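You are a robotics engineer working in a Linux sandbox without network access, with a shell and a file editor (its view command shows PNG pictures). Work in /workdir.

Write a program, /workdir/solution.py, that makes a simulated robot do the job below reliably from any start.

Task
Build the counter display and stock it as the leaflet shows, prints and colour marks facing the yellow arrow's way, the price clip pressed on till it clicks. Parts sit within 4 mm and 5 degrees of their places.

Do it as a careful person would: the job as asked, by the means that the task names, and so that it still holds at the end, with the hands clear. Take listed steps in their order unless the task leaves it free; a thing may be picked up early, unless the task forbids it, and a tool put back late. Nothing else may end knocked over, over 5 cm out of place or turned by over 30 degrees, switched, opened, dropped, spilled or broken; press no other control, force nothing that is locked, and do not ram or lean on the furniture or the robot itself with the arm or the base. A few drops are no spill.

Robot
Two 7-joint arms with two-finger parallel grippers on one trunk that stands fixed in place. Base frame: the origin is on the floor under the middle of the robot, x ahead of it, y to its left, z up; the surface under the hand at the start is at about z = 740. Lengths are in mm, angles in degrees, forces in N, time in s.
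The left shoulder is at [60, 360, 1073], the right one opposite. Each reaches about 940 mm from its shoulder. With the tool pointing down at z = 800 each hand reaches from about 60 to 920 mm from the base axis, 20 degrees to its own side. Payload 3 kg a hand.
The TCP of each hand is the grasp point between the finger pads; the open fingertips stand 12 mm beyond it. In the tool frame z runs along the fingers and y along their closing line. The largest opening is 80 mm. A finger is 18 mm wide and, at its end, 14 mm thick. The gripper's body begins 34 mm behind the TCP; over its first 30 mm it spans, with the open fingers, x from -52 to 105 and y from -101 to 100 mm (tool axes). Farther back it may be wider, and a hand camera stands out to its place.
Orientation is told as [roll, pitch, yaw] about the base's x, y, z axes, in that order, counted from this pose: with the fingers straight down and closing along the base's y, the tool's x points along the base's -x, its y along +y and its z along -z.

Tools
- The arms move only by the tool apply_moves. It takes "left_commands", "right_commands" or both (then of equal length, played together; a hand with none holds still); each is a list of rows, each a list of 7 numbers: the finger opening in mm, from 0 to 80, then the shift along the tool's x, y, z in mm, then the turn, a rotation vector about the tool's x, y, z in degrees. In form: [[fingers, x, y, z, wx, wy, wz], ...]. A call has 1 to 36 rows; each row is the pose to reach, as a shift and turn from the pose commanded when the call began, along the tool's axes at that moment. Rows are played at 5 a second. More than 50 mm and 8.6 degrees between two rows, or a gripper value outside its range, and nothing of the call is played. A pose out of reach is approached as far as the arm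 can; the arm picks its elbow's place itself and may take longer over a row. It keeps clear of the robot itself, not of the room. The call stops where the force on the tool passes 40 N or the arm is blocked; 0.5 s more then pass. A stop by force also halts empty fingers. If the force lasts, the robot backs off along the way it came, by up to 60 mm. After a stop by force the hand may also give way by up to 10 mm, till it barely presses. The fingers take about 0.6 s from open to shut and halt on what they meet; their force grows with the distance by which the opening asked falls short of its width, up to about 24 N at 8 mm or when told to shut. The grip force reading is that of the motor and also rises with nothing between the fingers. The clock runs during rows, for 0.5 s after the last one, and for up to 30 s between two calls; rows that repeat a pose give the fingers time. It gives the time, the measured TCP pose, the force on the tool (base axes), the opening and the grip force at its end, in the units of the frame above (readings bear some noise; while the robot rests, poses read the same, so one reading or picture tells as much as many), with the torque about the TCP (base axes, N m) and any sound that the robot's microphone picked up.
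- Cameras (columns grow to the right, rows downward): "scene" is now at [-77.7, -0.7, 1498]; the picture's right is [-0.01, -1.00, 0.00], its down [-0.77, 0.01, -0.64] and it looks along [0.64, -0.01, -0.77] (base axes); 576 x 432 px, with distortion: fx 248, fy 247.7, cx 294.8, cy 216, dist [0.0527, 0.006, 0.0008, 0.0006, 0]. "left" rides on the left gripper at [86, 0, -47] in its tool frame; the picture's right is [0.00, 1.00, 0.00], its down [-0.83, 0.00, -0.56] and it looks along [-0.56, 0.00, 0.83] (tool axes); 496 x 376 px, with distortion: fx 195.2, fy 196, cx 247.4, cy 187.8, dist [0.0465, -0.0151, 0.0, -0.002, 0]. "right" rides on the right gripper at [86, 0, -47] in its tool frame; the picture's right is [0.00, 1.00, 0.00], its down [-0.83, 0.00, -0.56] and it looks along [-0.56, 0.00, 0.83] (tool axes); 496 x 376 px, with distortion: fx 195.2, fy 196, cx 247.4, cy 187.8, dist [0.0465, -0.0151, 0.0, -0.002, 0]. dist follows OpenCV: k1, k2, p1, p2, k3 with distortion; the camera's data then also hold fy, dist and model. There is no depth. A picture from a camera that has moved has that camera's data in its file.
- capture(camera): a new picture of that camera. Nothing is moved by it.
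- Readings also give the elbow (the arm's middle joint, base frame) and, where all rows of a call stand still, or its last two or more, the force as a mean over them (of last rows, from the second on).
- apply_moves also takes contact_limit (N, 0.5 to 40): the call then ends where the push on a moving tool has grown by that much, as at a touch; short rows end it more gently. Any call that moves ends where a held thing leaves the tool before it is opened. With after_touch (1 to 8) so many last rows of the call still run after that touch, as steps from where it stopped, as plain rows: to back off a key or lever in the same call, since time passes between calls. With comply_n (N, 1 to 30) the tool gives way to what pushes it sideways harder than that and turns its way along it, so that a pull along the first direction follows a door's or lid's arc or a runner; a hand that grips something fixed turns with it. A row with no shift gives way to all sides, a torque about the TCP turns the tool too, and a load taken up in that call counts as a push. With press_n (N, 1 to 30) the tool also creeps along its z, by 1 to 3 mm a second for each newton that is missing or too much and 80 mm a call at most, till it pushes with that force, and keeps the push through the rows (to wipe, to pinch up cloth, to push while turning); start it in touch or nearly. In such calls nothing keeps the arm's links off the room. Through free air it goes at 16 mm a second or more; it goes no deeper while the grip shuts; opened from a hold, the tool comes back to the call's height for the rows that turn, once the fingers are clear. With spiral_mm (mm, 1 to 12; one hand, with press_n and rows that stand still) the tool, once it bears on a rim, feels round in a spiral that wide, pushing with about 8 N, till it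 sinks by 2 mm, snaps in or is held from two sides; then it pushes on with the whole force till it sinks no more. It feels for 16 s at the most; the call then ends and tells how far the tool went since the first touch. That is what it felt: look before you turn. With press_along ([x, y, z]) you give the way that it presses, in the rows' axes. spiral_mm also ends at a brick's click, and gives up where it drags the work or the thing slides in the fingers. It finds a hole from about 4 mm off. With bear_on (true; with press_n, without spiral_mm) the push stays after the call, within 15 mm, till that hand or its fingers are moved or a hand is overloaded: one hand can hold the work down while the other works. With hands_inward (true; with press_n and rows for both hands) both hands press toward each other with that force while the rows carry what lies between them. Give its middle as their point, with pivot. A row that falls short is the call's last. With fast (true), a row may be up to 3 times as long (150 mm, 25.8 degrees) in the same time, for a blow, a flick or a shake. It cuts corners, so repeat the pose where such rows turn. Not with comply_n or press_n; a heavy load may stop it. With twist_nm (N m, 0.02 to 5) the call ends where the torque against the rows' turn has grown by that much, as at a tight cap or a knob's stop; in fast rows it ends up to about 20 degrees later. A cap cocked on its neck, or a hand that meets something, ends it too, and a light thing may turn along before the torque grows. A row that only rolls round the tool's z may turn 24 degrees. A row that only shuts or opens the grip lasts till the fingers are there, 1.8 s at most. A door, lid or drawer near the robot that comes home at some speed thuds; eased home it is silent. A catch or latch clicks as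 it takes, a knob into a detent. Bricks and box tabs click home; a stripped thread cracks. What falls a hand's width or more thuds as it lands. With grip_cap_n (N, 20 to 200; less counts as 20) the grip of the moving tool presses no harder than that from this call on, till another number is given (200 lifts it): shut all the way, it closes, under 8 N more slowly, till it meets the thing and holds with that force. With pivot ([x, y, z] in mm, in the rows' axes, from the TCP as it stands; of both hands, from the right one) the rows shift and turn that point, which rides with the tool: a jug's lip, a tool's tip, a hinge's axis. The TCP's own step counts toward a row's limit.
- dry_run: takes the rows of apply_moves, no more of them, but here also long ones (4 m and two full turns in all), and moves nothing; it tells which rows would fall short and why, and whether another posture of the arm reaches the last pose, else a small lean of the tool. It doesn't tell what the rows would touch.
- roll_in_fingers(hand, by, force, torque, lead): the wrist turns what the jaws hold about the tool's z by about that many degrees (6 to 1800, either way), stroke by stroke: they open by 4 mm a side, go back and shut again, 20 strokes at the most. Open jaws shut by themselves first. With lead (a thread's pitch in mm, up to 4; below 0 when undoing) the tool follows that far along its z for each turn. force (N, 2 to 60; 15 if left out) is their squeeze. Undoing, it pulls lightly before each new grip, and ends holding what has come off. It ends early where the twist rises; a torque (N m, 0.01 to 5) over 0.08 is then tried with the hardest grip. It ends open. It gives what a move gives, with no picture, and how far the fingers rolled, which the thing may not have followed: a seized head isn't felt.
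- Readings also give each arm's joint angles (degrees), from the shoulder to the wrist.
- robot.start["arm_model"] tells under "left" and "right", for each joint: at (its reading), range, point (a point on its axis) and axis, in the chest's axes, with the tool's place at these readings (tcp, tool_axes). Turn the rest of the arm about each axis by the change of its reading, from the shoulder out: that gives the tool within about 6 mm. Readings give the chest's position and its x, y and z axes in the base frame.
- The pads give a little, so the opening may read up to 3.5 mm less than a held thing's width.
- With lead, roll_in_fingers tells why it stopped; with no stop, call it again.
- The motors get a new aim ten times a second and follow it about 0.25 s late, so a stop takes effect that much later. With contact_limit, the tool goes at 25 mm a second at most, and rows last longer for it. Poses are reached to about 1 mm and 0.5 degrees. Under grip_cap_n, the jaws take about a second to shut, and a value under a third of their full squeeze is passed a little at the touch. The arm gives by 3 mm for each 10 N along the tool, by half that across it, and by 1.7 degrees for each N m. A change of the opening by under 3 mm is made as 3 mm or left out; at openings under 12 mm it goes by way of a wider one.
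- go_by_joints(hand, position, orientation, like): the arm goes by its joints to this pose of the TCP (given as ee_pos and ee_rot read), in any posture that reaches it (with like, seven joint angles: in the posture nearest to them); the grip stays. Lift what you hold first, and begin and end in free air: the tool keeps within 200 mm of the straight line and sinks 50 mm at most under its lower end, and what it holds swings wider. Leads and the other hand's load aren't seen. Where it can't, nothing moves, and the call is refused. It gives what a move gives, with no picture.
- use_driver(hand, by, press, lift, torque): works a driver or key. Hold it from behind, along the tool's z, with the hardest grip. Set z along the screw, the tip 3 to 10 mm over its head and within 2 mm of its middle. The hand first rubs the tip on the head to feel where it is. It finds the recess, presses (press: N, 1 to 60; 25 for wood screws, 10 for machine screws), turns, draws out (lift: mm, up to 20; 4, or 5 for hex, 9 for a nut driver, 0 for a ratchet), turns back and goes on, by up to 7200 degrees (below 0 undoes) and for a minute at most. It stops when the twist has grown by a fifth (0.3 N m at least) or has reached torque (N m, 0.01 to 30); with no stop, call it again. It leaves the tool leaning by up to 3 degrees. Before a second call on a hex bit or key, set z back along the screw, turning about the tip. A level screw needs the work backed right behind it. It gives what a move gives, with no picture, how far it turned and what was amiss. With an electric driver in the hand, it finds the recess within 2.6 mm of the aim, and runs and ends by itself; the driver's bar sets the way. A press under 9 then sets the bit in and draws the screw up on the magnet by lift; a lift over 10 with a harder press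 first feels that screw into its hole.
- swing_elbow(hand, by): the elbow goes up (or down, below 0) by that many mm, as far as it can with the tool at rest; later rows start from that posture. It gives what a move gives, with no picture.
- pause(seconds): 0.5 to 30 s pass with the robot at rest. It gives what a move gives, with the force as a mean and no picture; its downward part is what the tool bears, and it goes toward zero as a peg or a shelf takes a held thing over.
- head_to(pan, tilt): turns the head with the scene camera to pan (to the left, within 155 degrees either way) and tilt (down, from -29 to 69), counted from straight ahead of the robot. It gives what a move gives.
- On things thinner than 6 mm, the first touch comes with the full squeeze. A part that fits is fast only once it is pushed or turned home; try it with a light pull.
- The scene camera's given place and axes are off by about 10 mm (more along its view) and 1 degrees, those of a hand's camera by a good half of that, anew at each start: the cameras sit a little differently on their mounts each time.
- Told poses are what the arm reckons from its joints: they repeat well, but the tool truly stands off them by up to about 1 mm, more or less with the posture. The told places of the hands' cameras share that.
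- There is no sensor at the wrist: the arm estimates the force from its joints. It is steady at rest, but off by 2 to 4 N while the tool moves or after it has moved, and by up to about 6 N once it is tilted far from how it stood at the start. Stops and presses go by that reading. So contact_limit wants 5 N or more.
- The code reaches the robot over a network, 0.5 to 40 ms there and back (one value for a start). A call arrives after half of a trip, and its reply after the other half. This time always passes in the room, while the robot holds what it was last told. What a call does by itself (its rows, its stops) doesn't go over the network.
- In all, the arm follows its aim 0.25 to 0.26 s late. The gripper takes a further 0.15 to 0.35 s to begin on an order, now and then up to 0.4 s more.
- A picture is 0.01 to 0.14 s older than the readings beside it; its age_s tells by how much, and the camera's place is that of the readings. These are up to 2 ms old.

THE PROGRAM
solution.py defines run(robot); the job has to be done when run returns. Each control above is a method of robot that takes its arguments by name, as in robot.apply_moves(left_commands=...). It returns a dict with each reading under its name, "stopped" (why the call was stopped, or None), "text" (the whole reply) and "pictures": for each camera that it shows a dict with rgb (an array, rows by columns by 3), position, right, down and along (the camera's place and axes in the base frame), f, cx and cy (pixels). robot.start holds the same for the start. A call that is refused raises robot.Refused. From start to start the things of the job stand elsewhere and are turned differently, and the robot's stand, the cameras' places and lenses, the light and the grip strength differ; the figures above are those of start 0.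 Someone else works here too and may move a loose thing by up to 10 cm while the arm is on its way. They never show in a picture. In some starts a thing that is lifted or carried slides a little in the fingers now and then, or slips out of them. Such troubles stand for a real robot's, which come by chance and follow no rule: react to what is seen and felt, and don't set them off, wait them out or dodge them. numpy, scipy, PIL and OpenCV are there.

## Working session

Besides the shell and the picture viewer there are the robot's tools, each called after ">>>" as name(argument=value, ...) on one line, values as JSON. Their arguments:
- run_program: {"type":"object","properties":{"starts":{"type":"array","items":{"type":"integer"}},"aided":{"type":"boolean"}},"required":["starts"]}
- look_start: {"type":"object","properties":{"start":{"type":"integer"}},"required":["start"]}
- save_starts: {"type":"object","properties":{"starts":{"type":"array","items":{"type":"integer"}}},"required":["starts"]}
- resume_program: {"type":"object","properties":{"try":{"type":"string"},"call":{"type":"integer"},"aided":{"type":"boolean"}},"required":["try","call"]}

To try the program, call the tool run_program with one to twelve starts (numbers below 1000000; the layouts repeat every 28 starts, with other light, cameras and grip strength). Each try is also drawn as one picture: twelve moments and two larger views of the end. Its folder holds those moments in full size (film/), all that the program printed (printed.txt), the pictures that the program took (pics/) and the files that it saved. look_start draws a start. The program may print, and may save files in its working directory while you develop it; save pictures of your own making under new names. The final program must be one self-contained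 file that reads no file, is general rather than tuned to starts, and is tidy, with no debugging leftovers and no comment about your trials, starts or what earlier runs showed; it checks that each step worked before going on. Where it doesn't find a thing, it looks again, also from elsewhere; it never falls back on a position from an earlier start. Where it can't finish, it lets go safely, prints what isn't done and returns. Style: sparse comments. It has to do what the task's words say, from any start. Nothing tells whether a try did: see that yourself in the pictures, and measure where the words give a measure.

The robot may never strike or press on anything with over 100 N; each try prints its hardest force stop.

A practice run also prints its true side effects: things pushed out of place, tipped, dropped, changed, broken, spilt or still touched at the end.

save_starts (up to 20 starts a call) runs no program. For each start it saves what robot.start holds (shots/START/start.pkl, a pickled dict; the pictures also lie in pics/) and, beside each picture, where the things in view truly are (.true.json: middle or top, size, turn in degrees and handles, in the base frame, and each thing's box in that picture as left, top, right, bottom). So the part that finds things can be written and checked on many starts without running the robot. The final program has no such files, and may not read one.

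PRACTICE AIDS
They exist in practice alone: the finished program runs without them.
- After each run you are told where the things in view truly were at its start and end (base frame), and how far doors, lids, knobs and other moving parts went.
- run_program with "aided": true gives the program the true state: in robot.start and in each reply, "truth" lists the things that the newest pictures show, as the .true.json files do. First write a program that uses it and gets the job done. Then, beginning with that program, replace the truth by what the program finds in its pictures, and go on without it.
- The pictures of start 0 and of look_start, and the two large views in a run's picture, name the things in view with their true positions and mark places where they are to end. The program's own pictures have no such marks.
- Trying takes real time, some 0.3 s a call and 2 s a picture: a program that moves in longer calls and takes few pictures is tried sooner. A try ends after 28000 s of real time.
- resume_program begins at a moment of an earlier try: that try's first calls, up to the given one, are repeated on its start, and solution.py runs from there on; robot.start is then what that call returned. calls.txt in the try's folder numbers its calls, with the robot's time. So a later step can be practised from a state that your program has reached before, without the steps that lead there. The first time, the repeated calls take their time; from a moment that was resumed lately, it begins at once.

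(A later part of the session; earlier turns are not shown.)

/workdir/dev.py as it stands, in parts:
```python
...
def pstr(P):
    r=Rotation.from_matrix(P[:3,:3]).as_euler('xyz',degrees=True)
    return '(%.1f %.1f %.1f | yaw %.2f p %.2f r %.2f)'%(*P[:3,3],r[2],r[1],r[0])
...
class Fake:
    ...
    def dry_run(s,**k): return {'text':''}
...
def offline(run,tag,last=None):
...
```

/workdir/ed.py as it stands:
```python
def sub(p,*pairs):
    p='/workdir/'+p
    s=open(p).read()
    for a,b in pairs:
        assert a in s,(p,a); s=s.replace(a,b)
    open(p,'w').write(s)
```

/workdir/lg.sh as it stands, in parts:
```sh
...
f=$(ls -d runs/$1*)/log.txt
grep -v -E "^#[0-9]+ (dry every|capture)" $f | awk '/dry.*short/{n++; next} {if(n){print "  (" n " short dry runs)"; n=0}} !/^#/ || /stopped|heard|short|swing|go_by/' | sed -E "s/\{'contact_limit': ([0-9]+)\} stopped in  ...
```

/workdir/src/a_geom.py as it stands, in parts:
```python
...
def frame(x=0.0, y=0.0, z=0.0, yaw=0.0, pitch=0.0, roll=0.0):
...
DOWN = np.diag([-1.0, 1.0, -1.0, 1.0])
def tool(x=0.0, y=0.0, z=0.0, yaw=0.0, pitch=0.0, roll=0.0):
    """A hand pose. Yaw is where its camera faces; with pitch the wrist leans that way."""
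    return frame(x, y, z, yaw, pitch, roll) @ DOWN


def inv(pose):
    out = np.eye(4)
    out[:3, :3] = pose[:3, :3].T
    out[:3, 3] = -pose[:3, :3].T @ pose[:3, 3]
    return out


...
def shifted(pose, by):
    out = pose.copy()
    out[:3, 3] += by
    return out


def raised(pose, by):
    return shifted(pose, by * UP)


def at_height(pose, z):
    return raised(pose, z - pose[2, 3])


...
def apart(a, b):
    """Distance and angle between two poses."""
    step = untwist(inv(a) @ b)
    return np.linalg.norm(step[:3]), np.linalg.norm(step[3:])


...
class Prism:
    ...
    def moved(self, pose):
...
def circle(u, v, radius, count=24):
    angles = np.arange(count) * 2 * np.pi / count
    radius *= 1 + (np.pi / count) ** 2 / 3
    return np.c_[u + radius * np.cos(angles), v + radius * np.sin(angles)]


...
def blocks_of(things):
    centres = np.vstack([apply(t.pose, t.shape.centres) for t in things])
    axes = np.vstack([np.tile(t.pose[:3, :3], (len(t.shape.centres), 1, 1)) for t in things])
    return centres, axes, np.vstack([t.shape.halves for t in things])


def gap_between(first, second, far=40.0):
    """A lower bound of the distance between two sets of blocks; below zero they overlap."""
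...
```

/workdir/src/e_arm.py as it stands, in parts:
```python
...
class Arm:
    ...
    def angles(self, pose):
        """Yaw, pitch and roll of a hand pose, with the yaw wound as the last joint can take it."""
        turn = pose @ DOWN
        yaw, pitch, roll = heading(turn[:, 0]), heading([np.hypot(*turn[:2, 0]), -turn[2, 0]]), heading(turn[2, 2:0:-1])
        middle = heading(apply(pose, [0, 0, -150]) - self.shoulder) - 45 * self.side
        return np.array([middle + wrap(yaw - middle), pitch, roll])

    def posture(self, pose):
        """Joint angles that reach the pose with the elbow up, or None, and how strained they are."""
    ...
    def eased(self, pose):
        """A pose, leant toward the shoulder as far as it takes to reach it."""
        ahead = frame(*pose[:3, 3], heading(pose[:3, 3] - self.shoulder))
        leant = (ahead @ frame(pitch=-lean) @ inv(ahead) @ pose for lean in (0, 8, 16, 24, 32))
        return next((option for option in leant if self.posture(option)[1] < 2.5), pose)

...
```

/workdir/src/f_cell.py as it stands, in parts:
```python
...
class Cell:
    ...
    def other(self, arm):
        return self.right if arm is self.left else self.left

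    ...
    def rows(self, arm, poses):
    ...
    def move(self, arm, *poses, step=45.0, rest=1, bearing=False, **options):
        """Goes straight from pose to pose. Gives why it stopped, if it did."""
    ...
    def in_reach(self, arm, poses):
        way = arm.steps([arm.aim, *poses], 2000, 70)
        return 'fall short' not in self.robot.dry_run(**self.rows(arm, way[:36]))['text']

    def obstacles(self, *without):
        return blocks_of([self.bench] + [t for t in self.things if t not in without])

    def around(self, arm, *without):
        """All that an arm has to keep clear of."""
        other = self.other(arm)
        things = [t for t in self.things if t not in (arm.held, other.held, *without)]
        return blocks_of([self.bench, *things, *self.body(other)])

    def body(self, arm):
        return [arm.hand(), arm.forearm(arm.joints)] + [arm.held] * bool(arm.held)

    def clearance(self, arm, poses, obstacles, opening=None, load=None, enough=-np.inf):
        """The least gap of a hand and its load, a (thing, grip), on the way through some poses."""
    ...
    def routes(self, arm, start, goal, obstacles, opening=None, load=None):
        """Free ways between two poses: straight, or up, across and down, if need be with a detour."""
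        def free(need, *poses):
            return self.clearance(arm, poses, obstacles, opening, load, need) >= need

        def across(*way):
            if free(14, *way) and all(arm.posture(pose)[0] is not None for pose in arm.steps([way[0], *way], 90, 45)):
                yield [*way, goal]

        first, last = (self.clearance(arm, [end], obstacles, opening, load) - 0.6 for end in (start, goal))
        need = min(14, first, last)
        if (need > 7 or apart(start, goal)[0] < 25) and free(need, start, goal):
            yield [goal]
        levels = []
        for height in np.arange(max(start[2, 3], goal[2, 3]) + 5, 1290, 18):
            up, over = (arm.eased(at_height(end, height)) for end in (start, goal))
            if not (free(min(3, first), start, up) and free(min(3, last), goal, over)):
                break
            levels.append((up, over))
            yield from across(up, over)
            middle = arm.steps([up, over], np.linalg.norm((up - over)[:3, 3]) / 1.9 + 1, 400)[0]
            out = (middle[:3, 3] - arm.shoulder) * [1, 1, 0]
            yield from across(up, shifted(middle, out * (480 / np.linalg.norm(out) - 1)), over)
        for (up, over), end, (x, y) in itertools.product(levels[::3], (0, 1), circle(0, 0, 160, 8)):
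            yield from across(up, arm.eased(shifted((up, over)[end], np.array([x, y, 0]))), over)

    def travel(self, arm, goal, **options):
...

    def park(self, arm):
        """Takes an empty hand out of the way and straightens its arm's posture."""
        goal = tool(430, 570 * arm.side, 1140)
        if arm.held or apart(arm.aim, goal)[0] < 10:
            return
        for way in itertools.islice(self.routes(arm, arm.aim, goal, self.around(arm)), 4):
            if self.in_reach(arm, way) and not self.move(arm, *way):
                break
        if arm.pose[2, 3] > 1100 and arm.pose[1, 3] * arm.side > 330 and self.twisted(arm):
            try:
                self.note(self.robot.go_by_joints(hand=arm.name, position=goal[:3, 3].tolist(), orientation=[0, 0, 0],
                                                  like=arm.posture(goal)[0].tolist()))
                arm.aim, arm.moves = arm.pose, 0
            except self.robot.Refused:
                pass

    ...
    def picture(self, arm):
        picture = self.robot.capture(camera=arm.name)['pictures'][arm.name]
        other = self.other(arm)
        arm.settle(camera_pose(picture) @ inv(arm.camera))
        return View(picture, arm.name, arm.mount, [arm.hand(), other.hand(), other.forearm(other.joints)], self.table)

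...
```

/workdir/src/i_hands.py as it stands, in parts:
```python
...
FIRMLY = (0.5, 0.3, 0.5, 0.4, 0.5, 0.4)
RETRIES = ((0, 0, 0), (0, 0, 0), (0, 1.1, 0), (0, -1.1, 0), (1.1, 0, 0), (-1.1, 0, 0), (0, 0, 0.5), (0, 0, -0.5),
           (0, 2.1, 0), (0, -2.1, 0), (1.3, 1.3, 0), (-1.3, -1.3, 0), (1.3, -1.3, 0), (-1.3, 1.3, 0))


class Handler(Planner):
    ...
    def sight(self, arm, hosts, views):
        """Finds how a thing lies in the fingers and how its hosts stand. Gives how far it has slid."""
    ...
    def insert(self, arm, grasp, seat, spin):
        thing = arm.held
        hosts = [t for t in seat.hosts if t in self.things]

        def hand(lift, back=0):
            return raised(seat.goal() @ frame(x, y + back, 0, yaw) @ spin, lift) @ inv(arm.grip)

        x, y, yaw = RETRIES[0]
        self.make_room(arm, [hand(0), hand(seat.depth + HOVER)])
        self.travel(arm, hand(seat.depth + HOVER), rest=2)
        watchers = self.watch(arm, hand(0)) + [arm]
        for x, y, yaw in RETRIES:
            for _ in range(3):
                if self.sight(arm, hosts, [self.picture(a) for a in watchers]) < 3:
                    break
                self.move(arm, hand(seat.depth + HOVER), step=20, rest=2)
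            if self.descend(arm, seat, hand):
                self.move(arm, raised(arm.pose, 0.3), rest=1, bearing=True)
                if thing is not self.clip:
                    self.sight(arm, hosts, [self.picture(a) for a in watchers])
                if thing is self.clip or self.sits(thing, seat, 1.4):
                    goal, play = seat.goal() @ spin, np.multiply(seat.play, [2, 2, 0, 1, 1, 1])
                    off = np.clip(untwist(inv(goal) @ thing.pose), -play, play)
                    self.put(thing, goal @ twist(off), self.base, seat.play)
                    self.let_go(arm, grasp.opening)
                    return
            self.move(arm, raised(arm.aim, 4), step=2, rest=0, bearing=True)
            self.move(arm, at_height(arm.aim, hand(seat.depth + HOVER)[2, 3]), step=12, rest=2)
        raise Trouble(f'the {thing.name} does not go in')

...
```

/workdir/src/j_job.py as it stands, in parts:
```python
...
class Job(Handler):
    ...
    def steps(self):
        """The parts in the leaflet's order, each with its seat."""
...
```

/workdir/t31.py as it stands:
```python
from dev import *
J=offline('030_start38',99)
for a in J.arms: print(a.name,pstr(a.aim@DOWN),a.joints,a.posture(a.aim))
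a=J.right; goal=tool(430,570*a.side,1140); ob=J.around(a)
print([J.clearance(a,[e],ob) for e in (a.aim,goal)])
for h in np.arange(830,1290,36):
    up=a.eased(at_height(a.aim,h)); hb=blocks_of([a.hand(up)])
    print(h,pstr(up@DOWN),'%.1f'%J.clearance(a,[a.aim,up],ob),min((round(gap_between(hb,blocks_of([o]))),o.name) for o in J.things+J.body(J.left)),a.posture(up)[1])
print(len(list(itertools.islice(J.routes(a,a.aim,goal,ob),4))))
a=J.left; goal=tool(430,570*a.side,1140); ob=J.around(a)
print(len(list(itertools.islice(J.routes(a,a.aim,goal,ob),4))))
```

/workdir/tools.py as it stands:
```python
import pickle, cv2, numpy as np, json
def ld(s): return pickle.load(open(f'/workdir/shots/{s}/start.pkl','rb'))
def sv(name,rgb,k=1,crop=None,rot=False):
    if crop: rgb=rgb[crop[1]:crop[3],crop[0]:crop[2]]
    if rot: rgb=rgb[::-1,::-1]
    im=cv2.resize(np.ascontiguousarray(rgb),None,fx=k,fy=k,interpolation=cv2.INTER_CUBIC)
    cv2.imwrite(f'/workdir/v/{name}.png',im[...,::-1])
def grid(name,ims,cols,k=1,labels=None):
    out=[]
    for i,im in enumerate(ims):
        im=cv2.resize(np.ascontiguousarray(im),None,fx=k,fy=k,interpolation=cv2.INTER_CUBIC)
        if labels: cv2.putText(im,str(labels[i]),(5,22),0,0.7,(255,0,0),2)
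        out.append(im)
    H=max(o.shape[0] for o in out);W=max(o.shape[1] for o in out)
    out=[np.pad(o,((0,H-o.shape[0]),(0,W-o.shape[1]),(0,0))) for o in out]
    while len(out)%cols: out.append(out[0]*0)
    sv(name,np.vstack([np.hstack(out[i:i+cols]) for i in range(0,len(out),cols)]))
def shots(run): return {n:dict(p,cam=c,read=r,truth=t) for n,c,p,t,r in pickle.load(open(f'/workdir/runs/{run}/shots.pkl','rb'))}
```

```bash
cd /workdir && cat >> t31.py <<'E'
print([J.clearance(a,[e],ob) for e in (a.aim,goal)])
for h in np.arange(915,1290,36):
    up=a.eased(at_height(a.aim,h)); hb=blocks_of([a.hand(up)])
    print(h,pstr(up@DOWN),'%.1f'%J.clearance(a,[a.aim,up],ob),min((round(gap_between(hb,blocks_of([o]))),o.name) for o in J.things+J.body(J.right)+[J.bench]),a.posture(up)[1])
E
python t31.py | tail -12
```

```text
[40.0, 40.0]
915 (452.6 97.2 915.0 | yaw 165.02 p -36.00 r 0.00) 40.0 (40, 'base') 0.05823397887998622
951 (452.6 97.2 951.0 | yaw 165.02 p -36.00 r 0.00) 40.0 (40, 'base') 0.0545710347453078
987 (452.6 97.2 987.0 | yaw 165.02 p -36.00 r 0.00) 40.0 (40, 'base') 0.051017861376283426
1023 (452.6 97.2 1023.0 | yaw 165.02 p -36.00 r 0.00) 40.0 (40, 'base') 0.04766158780008128
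1059 (452.6 97.2 1059.0 | yaw 165.02 p -36.00 r 0.00) 40.0 (40, 'base') 0.04462249592245443
1095 (452.6 97.2 1095.0 | yaw 165.02 p -36.00 r 0.00) 40.0 (40, 'base') 0.042035616770075335
1131 (452.6 97.2 1131.0 | yaw 165.02 p -36.00 r 0.00) 27.6 (24, 'bench') 0.04007205140604718
1167 (452.6 97.2 1167.0 | yaw 165.02 p -36.00 r 0.00) -1.2 (-1, 'bench') 0.03912564009813188
1203 (452.6 97.2 1203.0 | yaw 165.02 p -36.00 r 0.00) -1.2 (-1, 'bench') 0.039503510332071785
1239 (452.6 97.2 1239.0 | yaw 165.02 p -36.00 r 0.00) -1.2 (-1, 'bench') 0.04281724171358859
1275 (452.6 97.2 1275.0 | yaw 165.02 p -36.00 r 0.00) -1.2 (-1, 'bench') 0.05255457153687715
```

```bash
cd /workdir && grep -l "MOVED" runs/*/log.txt | while read f; do echo "$f: $(grep -h MOVED $f | sed 's/  MOVED the //' | tr '\n' ';' | cut -c1-200)"; done; echo; for f in $(grep -l "left the fingers" runs/*/log.txt); do echo "--- $f"; grep -B4 -m1 "left the fingers" $f | cut -c1-250; done
```

```text
runs/028_start23/log.txt: serum tier has left the fingers;
runs/028_start9/log.txt: brace is not where it was;
runs/029_start15/log.txt: clip is not where it was;yellow cream has left the fingers;
runs/029_start8/log.txt: lip balm tier is not where it was;
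runs/030_start11/log.txt: serum tier is not where it was;serum tier was not between the fingers;serum tier was not between the fingers;serum tier was not between the fingers;serum tier was not between the fingers;serum tier wa
runs/030_start29/log.txt: topper is not where it was;
runs/030_start32/log.txt: clip is not where it was;
runs/030_start33/log.txt: clip has left the fingers;clip is not where it was;
runs/030_start38/log.txt: clip is not where it was;

--- runs/028_start23/log.txt
#221 apply r t360 n4 [527.1, -206.1, 786.5] [87.9, 0.1, -0.1] w 44.0 F [-0.9, 0.6, -1.9] {'contact_limit': 20} 
#222 dry every row is in reach
#223 apply r t361 n24 [527.5, -206.5, 895.3] [88.0, -0.1, -0.1] w 0.0 F [-1.5, 1.5, -1.3]  stopped in row 3 (right hand): the held thing left the tool;
#224 pause r t362 n0 [527.5, -206.4, 895.6] [88.0, 0.0, -0.1] w 0.0 F [-0.9, 1.6, -0.4] {'seconds': 0.5} 
  MOVED the serum tier has left the fingers
--- runs/029_start15/log.txt
#407 apply l t691 n4 [350.1, -218.9, 835.9] [-91.5, -9.1, 0.1] w 25.7 F [-0.7, -0.4, -0.4] {'contact_limit': 20} 
#408 dry every row is in reach
#409 apply l t693 n23 [350.3, -219.5, 961.8] [-91.5, -9.1, 0.1] w 0.0 F [0.3, 1.3, 0.0]  stopped in row 4 (left hand): the held thing left the tool; 
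#410 pause r t694 n0 [429.5, -569.5, 1140.4] [-0.1, 0.1, -0.3] w 39.8 F [0.2, -0.5, -0.6] {'seconds': 0.5} 
  MOVED the yellow cream has left the fingers
--- runs/030_start33/log.txt
#72 apply l t111 n4 [695.4, 198.5, 790.4] [-8.5, 0.0, -0.5] w 10.2 F [0.0, -1.4, -1.4] {'contact_limit': 20} 
#73 dry every row is in reach
#74 apply l t114 n21 [585.5, 39.8, 840.5] [-86.7, 0.3, 0.2] w 0.0 F [-1.1, 0.5, -2.7]  stopped in row 15 (left hand): the held thing left the tool;
#75 pause r t115 n0 [430.1, -569.8, 1140.0] [0.0, 0.0, 0.1] w 80.0 F [0.8, 2.1, 1.5] {'seconds': 0.5} 
  MOVED the clip has left the fingers
```

```bash
cd /workdir && cat src/c_vision.py
```

```text
# ---------------------------------------------------------------- pictures

def light(facing):
    return 0.56 + 0.44 * np.clip(facing[..., 2], -0.3, 1)


def shade(material, facing):
    return PALETTE[material] * light(facing)[..., None]


def within(outline, points):
    """Which points lie over a convex outline."""
    return (points[..., :2] @ outline.equations[:, :2].T < -outline.equations[:, 2]).all(-1)


def camera_pose(picture):
    left, _, right = np.linalg.svd(np.array([picture['right'], picture['down'], picture['along']], float).T)
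    pose = np.eye(4)
    pose[:3, :3], pose[:3, 3] = left @ right, picture['position']
    return pose


class View:
    """A picture with its camera's pose and the hands that stood in front of it."""

    def __init__(self, picture, camera, mount, hands, table):
        self.told = camera_pose(picture)
        self.pose = self.told @ mount
        self.camera, self.hands, self.table = camera, hands, table
        self.focal = np.array([picture['f'], picture.get('fy', picture['f'])])
        self.centre = np.array([picture['cx'], picture['cy']])
        self.lens = np.array(picture.get('dist', np.zeros(5)), float)
        self.image = np.asarray(picture['rgb'], np.float32)
        self.size = np.array(self.image.shape[1::-1])
        self.image = self.image * self.gain()

    def gain(self):
        """Brings the table top to its usual colour."""
        pixels = np.mgrid[4:self.size[0]:6, 4:self.size[1]:6].reshape(2, -1).T
        rays = self.rays(pixels)
        depth, owner, _, _ = cast(self.pose[:3, 3], rays, self.hands)
        bare = (owner < 0) & within(self.table, self.pose[:3, 3] + rays * depth[:, None])
        seen = cv2.blur(self.image, (3, 3))[pixels[:, 1], pixels[:, 0]] + 1
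        table = PALETTE[MATERIAL['table']]
        tint = np.log(seen / table)
        level = tint.mean(1)
        tint -= level[:, None]
        weight = bare & (level > -0.9) & (level < 0.45)
        if weight.sum() < 30:
            return np.ones(3, np.float32)
        tint, level = tint[weight], level[weight]
        tries = tint[::max(1, len(tint) // 150)]
        votes = np.exp(-((tint[:, None] - tries) ** 2).sum(2) / 0.002).sum(0) * np.exp(-(tries ** 2).sum(1) / 0.06)
        close = ((tint - tries[votes.argmax()]) ** 2).sum(1) < 0.003
        return np.exp(-np.median(tint[close], 0) - np.percentile(level[close], 60)).astype(np.float32)

    def distort(self, xy):
        k1, k2, p1, p2, k3 = self.lens
        x, y = xy[..., 0], xy[..., 1]
        r = np.minimum(x * x + y * y, 3.5)
        return np.stack([x * k + 2 * p1 * x * y + p2 * (r + 2 * x * x),
                         y * k + 2 * p2 * x * y + p1 * (r + 2 * y * y)], -1)

    def project(self, points, pose=None):
        local = apply(inv(self.pose if pose is None else pose), points)
        xy = np.where(local[..., 2:] > 8, local[..., :2] / np.maximum(local[..., 2:], 8), 9.0)
        return self.distort(np.clip(xy, -9, 9)) * self.focal + self.centre

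    def rays(self, pixels):
        seen = (pixels - self.centre) / self.focal
        xy = seen.copy()
        for _ in range(5):
            xy += seen - self.distort(xy)
        rays = np.c_[xy, np.ones(len(xy))] @ self.pose[:3, :3].T
        return rays / np.linalg.norm(rays, axis=1)[:, None]

    def inside(self, pixels, border=2):
        return ((pixels >= border) & (pixels <= self.size - 1 - border)).all(-1)

    def sample(self, pixels, image=None):
        pixels = np.ascontiguousarray(pixels, np.float32)
        return cv2.remap(self.image if image is None else image, pixels, None, cv2.INTER_CUBIC,
                         borderMode=cv2.BORDER_REPLICATE)


class Edges:
    """Points on the edges that some things should show in a view, and the steps in colour found near them."""

    PITCH = 0.5

    def __init__(self, view, things, others, radius, spacing=3.5):
        self.view = view
        eye = view.pose[:3, 3]
        found = [self.points_of(thing, eye, spacing) for thing in things]
        owner = np.concatenate([np.full(len(f[0]), i) for i, f in enumerate(found)])
        local, along, edge, share = (np.concatenate([f[i] for f in found]) for i in range(4))
        points = np.vstack([apply(t.pose, f[0]) for t, f in zip(things, found)])
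        pixels = view.project(points)
        tangent = view.project(points + 0.5 * along) - pixels
        normal = tangent[:, ::-1] * [1, -1] / (np.linalg.norm(tangent, axis=1)[:, None] + 1e-9)
        keep = np.flatnonzero(view.inside(pixels, 5))
        probes = pixels[keep] + np.array([0, -0.9, 0.9, -3, 3])[:, None, None] * normal[keep]
        rays = view.rays(probes.reshape(-1, 2))
        depth, body, material, facing = (a.reshape(5, len(keep), *a.shape[1:])
                                         for a in cast(eye, rays, [*things, *others, *view.hands]))
        before, after = self.colours(probes, body, material, facing)
        if len(keep):
            room = (body < 0) & ~within(view.table, eye + depth[..., None] * rays.reshape(5, -1, 3))
            before, after = np.where(room[1:3, :, None], view.sample(probes[3:]), [before, after])
        step = np.linalg.norm(after - before, axis=1)
        good = ((depth[0] > np.linalg.norm(points[keep] - eye, axis=1) - 0.8) & (step > 22)
                & (material != MATERIAL['hand']).all(0))
        keep, before, after, step = keep[good], before[good], after[good], step[good]
        order = np.unique(np.c_[np.round(pixels[keep] / 0.8), owner[keep]], axis=0, return_index=True)[1]
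        keep, before, after, step = keep[order], before[order], after[order], step[order]
        self.owner, self.local, self.pixels, self.normal = owner[keep], local[keep], pixels[keep], normal[keep]
        self.edge, self.share = edge[keep], share[keep]
        self.find_steps(before, after, step, radius)

    def colours(self, probes, body, material, facing):
        """The colours to expect on both sides of each point: a face is as bright as it looks near its edges."""
        usual = light(facing[1:3])
        if not probes.size:
            return PALETTE[material[1:3]]
        key = ((body * 32 + material) * 125 + (np.rint(2 * facing) + 2) @ [25, 5, 1]).ravel()
        face = np.unique(key, return_inverse=True)[1].reshape(body.shape)
        seen, own = self.view.sample(probes[3:]), PALETTE[material[3:]]
        level = np.clip(seen.sum(-1) / own.sum(-1), 0.3, 1.25)
        weight = likeness(seen, own * level[..., None], 0.2) * (face[3:] == face[1:3])
        total, count = (np.bincount(face[3:].ravel(), w.ravel(), face.max() + 1)[face[1:3]] for w in (weight * level, weight))
        return PALETTE[material[1:3]] * ((total + 2 * usual) / (count + 2))[..., None]

    def points_of(self, thing, eye, spacing):
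        shape = thing.shape
        start, span = shape.ends[:, 0], shape.ends[:, 1] - shape.ends[:, 0]
        to_eye = apply(inv(thing.pose), eye) - start
        front = (shape.faces @ to_eye[..., None])[..., 0] > 0
        ends = np.clip(self.view.project(apply(thing.pose, shape.ends)), -300, 800)
        length = np.linalg.norm(ends[:, 1] - ends[:, 0], axis=1)
        counts = np.where(np.where(shape.smooth, front[:, 0] != front[:, 1], front.any(1)),
                          np.floor(length / spacing + np.arange(len(length)) * 0.618 % 1), 0).astype(int)
        edge = np.repeat(np.arange(len(counts)), counts)
        share = (np.arange(len(edge)) - np.repeat(np.cumsum(counts) - counts, counts) + 0.5) / counts[edge]
        along = span[edge] / np.linalg.norm(span[edge], axis=1)[:, None]
        return start[edge] + share[:, None] * span[edge], along @ thing.pose[:3, :3].T, edge, share

    def find_steps(self, before, after, step, radius):
        half = int(np.ceil(radius / self.PITCH)) + 6
        offsets = np.arange(-half, half + 1) * self.PITCH
        self.offsets = offsets[5:-5]
        if not len(step):
            self.strength = self.place = np.zeros((0, len(self.offsets)))
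            return
        line = self.pixels[:, None] + offsets[:, None] * self.normal[:, None]
        aside = self.normal[:, None, ::-1] * [1, -1]
        profile = sum(self.view.sample(line + k * aside) for k in (-1, 0, 1)) / 3
        way = (after - before) / step[:, None]
        slope = cv2.filter2D((profile @ way[..., None])[..., 0].astype(np.float32), -1,
                             np.array([[-0.25, -0.5, 0, 0.5, 0.25]], np.float32))
        left, peak, right = slope[:, 4:-6], slope[:, 5:-5], slope[:, 6:-4]
        alike = likeness(profile[:, 2:-8], before[:, None]) * likeness(profile[:, 8:-2], after[:, None])
        strength = np.clip((peak - 2.5) / (0.2 * step[:, None] + 2), 0, 1) * (0.25 + 0.75 * np.sqrt(alike))
        self.strength = np.where((peak > left) & (peak >= right) & self.view.inside(line[:, 5:-5]), strength, 0)
        self.place = self.offsets + self.PITCH * np.clip(
            (right - left) / (2 * np.maximum(2 * peak - left - right, 1e-3)), -0.5, 0.5)


def likeness(seen, expected, tolerance=0.3):
    """How well colours agree, mostly by their tint."""
    ratio = np.log((np.maximum(seen, 0) + 15) / (expected + 15))
    level = ratio.mean(-1)
    return np.exp(-((ratio - level[..., None]) ** 2).sum(-1) / tolerance ** 2 - (level / 0.9) ** 2)


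class Free:
    """A small motion that a fit may give to things or views: about one frame, or each about its own."""

    def __init__(self, members, sigma, about=None):
        self.members, self.about = list(members), about
        self.axes = np.flatnonzero(sigma)
        self.sigma = np.array(sigma, float)[self.axes]
        self.value = np.zeros(6)
        self.spread = np.array(sigma, float)

    def move(self, pose, value):
        if self.about is None:
            return pose @ twist(value)
        return self.about @ twist(value) @ inv(self.about) @ pose


def on_table(things, shift, turn, about=None):
    return Free(things, [shift, shift, 0, 0, 0, turn], frame(*(things[0].middle if about is None else about)))


def fit(views, things, frees, others=(), radii=(8, 3), tries=400):
    """Moves the frees' members till the things' edges lie on the pictures'. Gives each thing's support."""
    others = [t for t in others if t not in things]
    first = {m: m.pose for m in [*views, *things, *(m for f in frees for m in f.members)]}
    slots = np.cumsum([0] + [len(f.axes) for f in frees])
    sigma = np.concatenate([f.sigma for f in frees] + [[]])

    def pose_of(member, state):
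        pose = first[member]
        for free, start in zip(frees, slots):
            if member in free.members:
                value = np.zeros(6)
                value[free.axes] = (state * sigma)[start:start + len(free.axes)]
                pose = free.move(pose, value)
        return pose

    def slopes(edges, state):
        out = np.zeros((len(edges.owner), len(state)))
        for number in np.unique(edges.owner):
            rows, thing = np.flatnonzero(edges.owner == number), things[number]
            for free, start in zip(frees, slots):
                if thing in free.members or edges.view in free.members:
                    for k in range(start, start + len(free.axes)):
                        nudged = state.copy()
                        nudged[k] += 0.02 / sigma[k]
                        pixels = edges.view.project(apply(pose_of(thing, nudged), edges.local[rows]),
                                                    pose_of(edges.view, nudged))
                        out[rows, k] = ((pixels - edges.pixels[rows]) * edges.normal[rows]).sum(1) * sigma[k] / 0.02
        return out

    state = np.zeros(len(sigma))
    for stage, radius in enumerate(radii):
        sets = [Edges(view, things, others, radius, 5 if radius > 6 else 3.5) for view in views]
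        strength, place = np.vstack([e.strength for e in sets]), np.vstack([e.place for e in sets])
        jacobian = np.vstack([slopes(e, state) for e in sets])
        starts = [np.zeros(len(state))]
        if stage == 0 and tries and len(state) and len(strength):
            starts += promising(jacobian, strength, tries)
        step, match, information = max((settle(jacobian, strength, place, state, s, radius) for s in starts),
                                       key=lambda r: r[1].sum() - 2 * ((state + r[0]) ** 2).sum())
        state = state + step
        for member in first:
            member.pose = pose_of(member, state)
    spread = np.sqrt(np.diag(np.linalg.inv(information))) * sigma
    for free, start in zip(frees, slots):
        free.value[free.axes] = (state * sigma)[start:start + len(free.axes)]
        free.spread[free.axes] = spread[start:start + len(free.axes)]
    owner = np.concatenate([e.owner for e in sets])
    return {t: (match[owner == i].sum() / ((owner == i).sum() + 3), int((owner == i).sum()))
            for i, t in enumerate(things)}


def promising(jacobian, strength, tries):
    """The few random steps that bring most edges near a step in colour."""
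    some = slice(None, None, 1 + len(strength) // 500)
    wide = cv2.blur(cv2.dilate(strength[some].astype(np.float32), np.ones((1, 5))), (3, 1))
    wide = np.pad(wide, ((0, 0), (1, 1)))
    random = np.random.default_rng(0)
    steps = random.normal(size=(tries, jacobian.shape[1]))
    for scale in (0.3, 0.12, 0):
        index = np.clip(np.rint(steps @ jacobian[some].T / Edges.PITCH) + wide.shape[1] // 2, 0, wide.shape[1] - 1)
        best = steps[np.argsort(-wide[np.arange(len(wide)), index.astype(int)].sum(1))[:8]]
        steps = np.vstack([best, np.repeat(best, tries // 16, 0)
                           + scale * random.normal(size=(tries // 16 * 8, best.shape[1]))])
    return list(best[[0, 4]])


def settle(jacobian, strength, place, state, step, radius):
    order = np.argsort(-strength, axis=1)[:, :5]
    strength, place = np.take_along_axis(strength, order, 1), np.take_along_axis(place, order, 1)
    information = np.eye(len(state))
    for width in np.r_[np.geomspace(1.5 if step.any() else radius / 2, 0.6, 7), 0.6, 0.6, 0.6]:
        weight = strength * np.exp(-0.5 * ((place - (jacobian @ step)[:, None]) / width) ** 2)
        total = weight.sum(1)
        goal = (weight * place).sum(1) / (total + 1e-9)
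        weighted = jacobian * (total / (total + 0.25) / (width ** 2 + 0.6))[:, None]
        information = weighted.T @ jacobian + np.eye(len(state))
        step = np.linalg.solve(information, weighted.T @ goal - state)
    near = np.exp(-0.5 * ((place - (jacobian @ step)[:, None]) / 0.8) ** 2)
    return step, (strength * near).max(1, initial=0), information
```

```bash
cd /workdir && for f in 028_start9 029_start15 029_start8 030_start32 030_start38 030_start11; do echo "--- $f"; grep -v -E "^#" runs/$f/log.txt | grep -B2 -A7 -m1 "MOVED" | cut -c1-170; done
```

```text
--- 028_start9
  plan brace left 5.5 (55.0 0.0 48.0 | 180.0 0.0 0.0) of 8
  recheck brace 0.11 [-1.7  0.2 -0.   0.4  0.   0.2]
  MOVED the brace is not where it was
  search brace [(0, 0.02), (0, 0.01), (0, 0.0), (0, 0.0)]
  search brace [(0, 0.02), (0, 0.02), (0, 0.02), (0, 0.0)]
  search brace [(191, 0.18), (156, 0.15), (141, 0.15), (101, 0.12)]
  search brace [(0, 0.02), (0, 0.02), (0, 0.01), (0, 0.01)]
  search brace [(0, 0.12), (0, 0.08), (0, 0.07), (0, 0.05)]
  search brace [(0, 0.01), (0, 0.01), (0, 0.0), (0, 0.0)]
  search brace [(0, 0.07), (0, 0.03), (0, 0.0), (0, 0.0)]
--- 029_start15
  recheck clip 0.46 [ 0.2  0.  -0.2  0.   0.4  0. ]
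  search clip [(1641, 0.67), (1204, 0.47), (588, 0.5), (174, 0.2)]
  MOVED the clip is not where it was
  search clip [(1630, 0.83), (1533, 0.8), (965, 0.57), (931, 0.56)]
  found clip 1630 0.41 0.83 (434.3 253.2 754.4 | 164.6 0.0 90.0)
  turns clip [1058, 967]
  search clip [(1991, 0.74), (1989, 0.74), (890, 0.48), (889, 0.48)]
  found clip 1992 0.38 0.74 (434.3 252.9 754.4 | 164.9 -0.0 90.0)
  turns clip [1412, 1320]
  plan clip left 4.8 (-15.0 18.0 -15.2 | -90.0 -85.0 -0.0) of 21
--- 029_start8
  recheck lip balm tier 0.06 [-0.3  1.7  0.   0.   0.  -0.9]
  search lip balm tier [(13342, 0.78), (13336, 0.78), (9235, 0.65), (9210, 0.65)]
  MOVED the lip balm tier is not where it was
  search lip balm tier [(13555, 0.82), (13474, 0.82), (8169, 0.67), (8141, 0.67)]
  found lip balm tier 13555 0.65 0.82 (591.5 -266.4 749.0 | -89.1 0.0 0.0)
  turns lip balm tier [10130, 8276]
  search lip balm tier [(5692, 0.77), (5691, 0.77), (3815, 0.68), (3815, 0.68)]
  found lip balm tier 5692 0.50 0.77 (591.4 -266.1 749.0 | -89.2 0.0 0.0)
  turns lip balm tier [4527, 3785]
  plan lip balm tier right 22.5 (-33.0 0.0 24.0 | -90.0 0.0 0.0) of 14
--- 030_start32
== step 0 clip call 48
  search clip [(0, 0.41), (0, 0.36), (0, 0.21), (0, 0.2)]
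  MOVED the clip is not where it was
  search clip [(838, 0.63), (365, 0.53), (185, 0.38), (96, 0.28)]
  found clip 839 0.16 0.63 (553.9 320.4 754.4 | -172.1 0.0 90.0)
  turns clip [347, 163]
  search clip [(403, 0.59), (175, 0.44), (42, 0.44), (23, 0.29)]
  found clip 403 0.01 0.59 (551.9 320.2 754.4 | -172.1 0.0 90.0)
  turns clip [32, 27]
  search clip [(835, 0.63), (493, 0.51), (0, 0.02), (0, 0.0)]
--- 030_start38
  recheck clip 0.36 [-0.   0.  -0.2  0.   0.   0. ]
  search clip [(1128, 0.59), (848, 0.57), (811, 0.49), (683, 0.47)]
  MOVED the clip is not where it was
  search clip [(2524, 0.81), (2482, 0.8), (1471, 0.6), (1450, 0.6)]
  found clip 2525 0.72 0.81 (398.4 283.1 745.4 | 5.3 0.0 90.0)
  turns clip [1687, 1643]
  search clip [(2015, 0.66), (2013, 0.66), (1339, 0.5), (1338, 0.5)]
  found clip 2015 0.66 0.66 (398.4 283.4 745.4 | 5.6 0.0 90.0)
  turns clip [2373, 2247]
  plan clip left 6.1 (46.0 10.8 -7.2 | 180.0 0.0 90.0) of 14
--- 030_start11
  recheck serum tier 0.06 [-0.1 -3.   0.   0.   0.  -0.4]
  search serum tier [(12680, 0.76), (9605, 0.65), (5575, 0.5), (5364, 0.51)]
  MOVED the serum tier is not where it was
  search serum tier [(14453, 0.83), (14343, 0.83), (8766, 0.66), (8743, 0.66)]
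  found serum tier 14453 0.62 0.83 (507.1 -343.3 749.0 | -90.8 0.0 0.0)
  turns serum tier [11008, 9131]
  search serum tier [(7224, 0.78), (7224, 0.78), (4652, 0.64), (4652, 0.64)]
  found serum tier 7225 0.52 0.78 (507.1 -342.8 749.0 | -90.7 0.0 0.0)
  turns serum tier [5806, 4789]
  plan serum tier right 21.4 (-33.0 0.0 24.0 | 90.0 8.0 0.0) of 58
```

```bash
cd /workdir && awk '/== step 16/,/== step 17/' runs/030_start34/log.txt | grep -v -E "dry every|capture|pause" | grep -E "sight|lowered|contact_limit': 8|plan|sits" | sed -E "s/\{'contact_limit': ([0-9]+)\} stopped in (row [0-9]+).*/cl\1 STOP \2/; s/  +/ /g" | cut -c1-150 | head -50
```

```text
 plan header left 0.6 (0.0 0.0 92.0 | 0.0 0.0 0.0) of 153
#543 apply l t833 n15 [513.3, 332.7, 841.0] [0.7, 0.0, -0.6] w 22.2 F [-0.8, 0.4, 1.4] {'contact_limit': 8} 
 sight header [ 0.8 -0. -0. 0.4 0.1 0.1] header 0.81/728 base 0.29/76 near wi 0.49/104 far win 0.55/104 cream t 0.73/462 lip bal 0.73/146 serum t 0.75
#554 apply l t851 n21 [566.3, 133.8, 1006.9] [-7.4, -0.2, 0.3] w 3.6 F [-1.2, -0.2, 0.2] cl8 STOP row 15
 lowered header left 23.9
 sight header [-0. 0. -0.2 0.1 3.7 -0. ] header 0.81/734 base 0.32/72 near wi 0.48/89 far win 0.59/110 cream t 0.72/435 lip bal 0.73/140 serum t 0.75/
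 sight header [ 0.2 -0. -0.1 -0. -0. 0. ] header 0.82/732 base 0.28/49 near wi 0.45/79 far win 0.61/130 cream t 0.73/447 lip bal 0.72/133 serum t 0.77
#564 apply l t864 n21 [566.9, 133.9, 1005.2] [-7.0, -3.9, 0.6] w 3.6 F [-1.0, 0.9, 1.5] cl8 STOP row 15
 lowered header left 22.9
 sight header [-0.1 0. -0.2 0.1 4.2 0. ] header 0.77/757 base 0.28/50 near wi 0.46/80 far win 0.57/130 cream t 0.73/436 lip bal 0.72/135 serum t 0.77/
 sight header [ 0. -0. -0.1 -0.1 -0. -0. ] header 0.78/771 base 0.29/44 near wi 0.46/80 far win 0.49/139 cream t 0.71/437 lip bal 0.76/111 serum t 0.7
#574 apply l t876 n21 [565.9, 136.5, 1011.8] [-7.0, -7.9, 0.6] w 3.6 F [-1.5, -0.1, 1.4] cl8 STOP row 13
 lowered header left 29.6
 sight header [-0.3 0. 0.2 0. -0. -0. ] header 0.79/791 base 0.32/45 near wi 0.45/81 far win 0.50/141 cream t 0.72/442 lip bal 0.76/111 serum t 0.80/4
#581 apply l t886 n21 [564.2, 134.3, 1007.3] [-6.9, -7.6, 0.7] w 3.6 F [-1.6, 1.4, -0.2] cl8 STOP row 14
 lowered header left 24.8
 sight header [ 0.3 -0. -0.3 -0.1 2.8 0. ] header 0.76/751 base 0.25/43 near wi 0.48/78 far win 0.50/139 cream t 0.73/436 lip bal 0.72/125 serum t 0.7
 sight header [-0. -0. -0.1 0. 0. 0. ] header 0.77/783 base 0.27/45 near wi 0.48/81 far win 0.49/139 cream t 0.72/440 lip bal 0.76/125 serum t 0.78/43
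#591 apply l t898 n21 [567.1, 135.2, 1003.7] [-6.3, -10.7, 0.0] w 3.6 F [-1.4, -1.5, 3.9] cl8 STOP row 15
 lowered header left 22.0
 sight header [-0.1 -0.5 -0.4 -0.3 4.3 -0.1] header 0.74/701 base 0.34/43 near wi 0.47/83 far win 0.52/127 cream t 0.74/445 lip bal 0.74/128 serum t 0
 sight header [-0.2 -0. -0. -0.1 0.1 0. ] header 0.73/705 base 0.33/45 near wi 0.48/81 far win 0.53/142 cream t 0.73/469 lip bal 0.81/115 serum t 0.78
#601 apply l t911 n21 [561.4, 137.0, 1009.0] [-6.8, -14.8, 0.0] w 3.6 F [-3.5, 1.1, 2.5] cl8 STOP row 14
 lowered header left 27.6
 sight header [ 2. -0.4 1.6 -0.3 1.3 0.2] header 0.74/654 base 0.35/48 near wi 0.46/83 far win 0.54/138 cream t 0.73/454 lip bal 0.79/117 serum t 0.76
 sight header [-1.3 0.2 -0.7 0. 0.4 -0.1] header 0.74/667 base 0.32/49 near wi 0.47/82 far win 0.48/129 cream t 0.73/446 lip bal 0.76/117 serum t 0.76
#611 apply l t932 n21 [562.1, 136.9, 1007.7] [-5.9, -16.4, -0.2] w 3.6 F [-2.0, 1.6, -1.1] cl8 STOP row 14
 lowered header left 24.8
 sight header [-0.9 -0.3 -0.4 -0.1 2.6 0.1] header 0.76/567 base 0.34/48 near wi 0.47/81 far win 0.50/143 cream t 0.73/432 lip bal 0.78/109 serum t 0.
 sight header [-0.4 -0. -0.6 -0.1 0. -0. ] header 0.76/584 base 0.31/50 near wi 0.49/81 far win 0.48/138 cream t 0.72/431 lip bal 0.77/102 serum t 0.7
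#621 apply l t946 n21 [563.2, 138.6, 982.8] [-6.8, -19.3, -0.6] w 3.6 F [-2.8, 0.1, 2.0] cl8 STOP row 21
 lowered header left 1.2
 sight header [ 0. -0.2 -0.4 0. 0.3 0.2] header 0.58/464 base 0.16/28 near wi 0.54/63 far win 0.53/104 cream t 0.67/381 lip bal 0.74/46 serum t 0.80/3
 sits header [1.1 0.9 1.5 0.1 0.4 1. ]
 sits header [0.2 0.9 2.7 0.1 0.5 0.6]
```

```bash
cd /workdir && grep -h "lowered" runs/0{26,28,29,30}_*/log.txt | awk '{l=$NF; $NF=""; $(NF-1)=""; n[$0]++; if(l>5){m[$0]=m[$0]" "l}} END{for(k in n) print k,n[k],"misses:",m[k]}' | sort; grep -c "lowered.*left [1-9][0-9]\|lowered.*left [5-9]" runs/0{26,28,29,30}_*/log.txt | grep -v ":0"
```

```text
lowered brace   21 misses:  13.0
lowered clip   26 misses: 
lowered cream tier   18 misses: 
lowered far wing   27 misses:  29.1 30.6 30.7 29.0 30.4 32.2
lowered green cream   17 misses: 
lowered green lip balm   18 misses: 
lowered green serum   19 misses:  18.5 18.1
lowered header   30 misses:  29.2 29.4 29.3 29.0 29.0 29.9 26.5 23.9 22.9 29.6 24.8 22.0 27.6 24.8
lowered lip balm tier   20 misses: 
lowered near wing   21 misses: 
lowered pink cream   18 misses: 
lowered pink lip balm   20 misses:  18.0 18.0 17.2
lowered pink serum   20 misses:  18.2
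lowered serum tier   18 misses: 
lowered topper   15 misses: 
lowered yellow cream   17 misses: 
lowered yellow lip balm   25 misses:  15.0 15.1 15.2 14.9 14.4 14.1 13.4 33.3 13.5
lowered yellow serum   17 misses: 
runs/026_start14/log.txt:5
runs/026_start6/log.txt:4
runs/028_start14/log.txt:1
runs/028_start23/log.txt:5
runs/028_start3/log.txt:3
runs/029_start11/log.txt:9
runs/029_start15/log.txt:1
runs/029_start8/log.txt:1
runs/030_start34/log.txt:7
```

```bash
cd /workdir && python - <<'E'
from ed import sub
sub('src/f_cell.py',
("""        return 'fall short' not in self.robot.dry_run(**self.rows(arm, way[:36]))['text']
""","""        try:
            return 'fall short' not in self.robot.dry_run(**self.rows(arm, way[:36]))['text']
        except self.robot.Refused:
            return False
"""),
('''"""Free ways between two poses: straight, or up, across and down, if need be with a detour."""''','''"""Free ways between two poses: straight, or up, across and down, or else grown at random from both ends."""'''),
("""        def across(*way):
            if free(14, *way) and all(arm.posture(pose)[0] is not None for pose in arm.steps([way[0], *way], 90, 45)):
                yield [*way, goal]
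""","""        def passable(*way):
            return free(14, *way) and all(arm.posture(pose)[0] is not None for pose in arm.steps([way[0], *way], 90, 45))

        def rises(end, need, lowest):
            ups = (arm.eased(at_height(end, height)) for height in np.arange(lowest, 1290, 18))
            return itertools.takewhile(lambda up: free(min(3, need), end, up), ups)
"""),
("""        levels = []
        for height in np.arange(max(start[2, 3], goal[2, 3]) + 5, 1290, 18):
            up, over = (arm.eased(at_height(end, height)) for end in (start, goal))
            if not (free(min(3, first), start, up) and free(min(3, last), goal, over)):
                break
            levels.append((up, over))
            yield from across(up, over)
            middle = arm.steps([up, over], np.linalg.norm((up - over)[:3, 3]) / 1.9 + 1, 400)[0]
            out = (middle[:3, 3] - arm.shoulder) * [1, 1, 0]
            yield from across(up, shifted(middle, out * (480 / np.linalg.norm(out) - 1)), over)
        for (up, over), end, (x, y) in itertools.product(levels[::3], (0, 1), circle(0, 0, 160, 8)):
            yield from across(up, arm.eased(shifted((up, over)[end], np.array([x, y, 0]))), over)
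""","""        lowest = max(start[2, 3], goal[2, 3]) + 5
        for up, over in zip(rises(start, first, lowest), rises(goal, last, lowest)):
            middle = arm.steps([up, over], np.linalg.norm((up - over)[:3, 3]) / 1.9 + 1, 400)[0]
            out = (middle[:3, 3] - arm.shoulder) * [1, 1, 0]
            for way in ([up, over], [up, shifted(middle, out * (480 / np.linalg.norm(out) - 1)), over]):
                if passable(*way):
                    yield [*way, goal]
        random = np.random.default_rng(0)
        trees = [[[end]] + [[end, up] for up in rises(end, need, end[2, 3] + 20)] for end, need in ((start, first), (goal, last))]
        for side in (0, 1) * 120:
            way = trees[side][random.integers(len(trees[side]))]
            pose = tool(*random.normal(way[-1][:3, 3], (110, 110, 50)), *random.normal(arm.angles(way[-1]) * [1, 0.6, 0.3], (35, 10, 0)))
            if passable(way[-1], pose):
                trees[side].append([*way, pose])
                mate = min(trees[1 - side], key=lambda other: np.dot(apart(other[-1], pose), (1, 2)))
                if passable(pose, mate[-1]):
                    yield [*way, pose, *mate[::-1]][::1 - 2 * side][1:]
"""),
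("""        for way in itertools.islice(self.routes(arm, arm.aim, goal, self.around(arm)), 4):
            if self.in_reach(arm, way) and not self.move(arm, *way):
                break
""","""        ways = itertools.islice(self.routes(arm, arm.aim, goal, self.around(arm)), 4)
        if not any(self.in_reach(arm, way) and not self.move(arm, *way) for way in ways) and first:
            self.park(self.other(arm), False)
            return self.park(arm, False)
"""),
("    def park(self, arm):\n        \"\"\"Takes an empty hand out of the way and straightens its arm's posture.\"\"\"","    def park(self, arm, first=True):\n        \"\"\"Takes an empty hand out of the way, if need be after the other, and straightens its arm's posture.\"\"\""),
)
sub('src/i_hands.py',
("""RETRIES = ((0, 0, 0), (0, 0, 0), (0, 1.1, 0), (0, -1.1, 0), (1.1, 0, 0), (-1.1, 0, 0), (0, 0, 0.5), (0, 0, -0.5),
           (0, 2.1, 0), (0, -2.1, 0), (1.3, 1.3, 0), (-1.3, -1.3, 0), (1.3, -1.3, 0), (-1.3, 1.3, 0))
""","""RETRIES = ((0, 0), (0, 0), (0, 1.1), (0, -1.1), (1.1, 0), (-1.1, 0), (0, 2.1), (0, -2.1), (1.3, 1.3), (-1.3, -1.3),
           (1.3, -1.3), (-1.3, 1.3), (0, 3.1), (0, -3.1))
"""),
("""        def hand(lift, back=0):
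            return raised(seat.goal() @ frame(x, y + back, 0, yaw) @ spin, lift) @ inv(arm.grip)

        x, y, yaw = RETRIES[0]
""","""        size = (thing.shape.high - thing.shape.low)[:2]
        lengthwise = frame(yaw=90 * size.argmax())
        along = across = end = 0

        def hand(lift, back=0):
            # A long part that was held up at one end is tried again with only that end moved.
            nudge = frame(along, across / (1 + abs(end)), 0, end * np.degrees(across / size.max()))
            return raised(seat.goal() @ lengthwise @ nudge @ inv(lengthwise) @ frame(0, back) @ spin, lift) @ inv(arm.grip)

"""),
("""        for x, y, yaw in RETRIES:
            for _ in range(3):
                if self.sight(arm, hosts, [self.picture(a) for a in watchers]) < 3:
                    break
""","""        for number, (along, across) in enumerate(RETRIES):
            for _ in range(3):
                slid = self.sight(arm, hosts, [self.picture(a) for a in watchers])
                rise = (thing.pose @ lengthwise)[2, 0] * size.max()
                if number and abs(rise) > 6:
                    end = np.sign(rise)
                if slid < 3:
                    break
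"""),
("        hosts = [t for t in seat.hosts if t in self.things]\n\n        size","        hosts = [t for t in seat.hosts if t in self.things]\n        size"))
E
cat > t31.py <<'E'
from dev import *
J=offline('030_start38',99); J.bench.pose[0,3]=174
for a in J.arms:
    goal=tool(430,570*a.side,1140); t=time.time(); W=list(itertools.islice(J.routes(a,a.aim,goal,J.around(a)),2)); print(a.name,time.time()-t)
    for w in W: print([pstr(p@DOWN) for p in w])
E
python t31.py
```

```text
left 0.0756540298461914
['(452.6 97.2 1108.7 | yaw 165.02 p -36.00 r 0.00)', '(438.1 167.6 1114.0 | yaw 146.27 p -17.98 r -0.00)', '(430.0 570.0 1140.0 | yaw 0.00 p 0.00 r 0.00)']
['(452.6 97.2 1108.7 | yaw 165.02 p -36.00 r 0.00)', '(438.1 167.6 1114.0 | yaw 146.27 p -17.98 r -0.00)', '(534.2 492.6 1168.7 | yaw -21.81 p 0.41 r -0.00)', '(430.0 570.0 1232.0 | yaw 0.00 p 0.00 r 0.00)', '(430.0 570.0 1140.0 | yaw 0.00 p 0.00 r 0.00)']
right 0.05309748649597168
['(293.2 142.0 845.6 | yaw 89.90 p 30.05 r 0.00)', '(156.1 61.5 818.3 | yaw 78.83 p 22.15 r -0.00)', '(430.0 -570.0 1140.0 | yaw 0.00 p 0.00 r 0.00)']
['(293.2 142.0 845.6 | yaw 89.90 p 30.05 r 0.00)', '(156.1 61.5 818.3 | yaw 78.83 p 22.15 r -0.00)', '(415.9 -419.7 1106.7 | yaw 12.30 p 9.03 r 0.00)', '(430.0 -570.0 1140.0 | yaw 0.00 p 0.00 r 0.00)']
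```

```bash
cd /workdir && python - <<'E'
from dev import *
grid('a',[ld(s)['pictures']['scene']['rgb'][60:380,90:500] for s in (0,5,7,10,18,24)],3,1.25,labels=[0,5,7,10,18,24])
E
```

```text
(no output)
```

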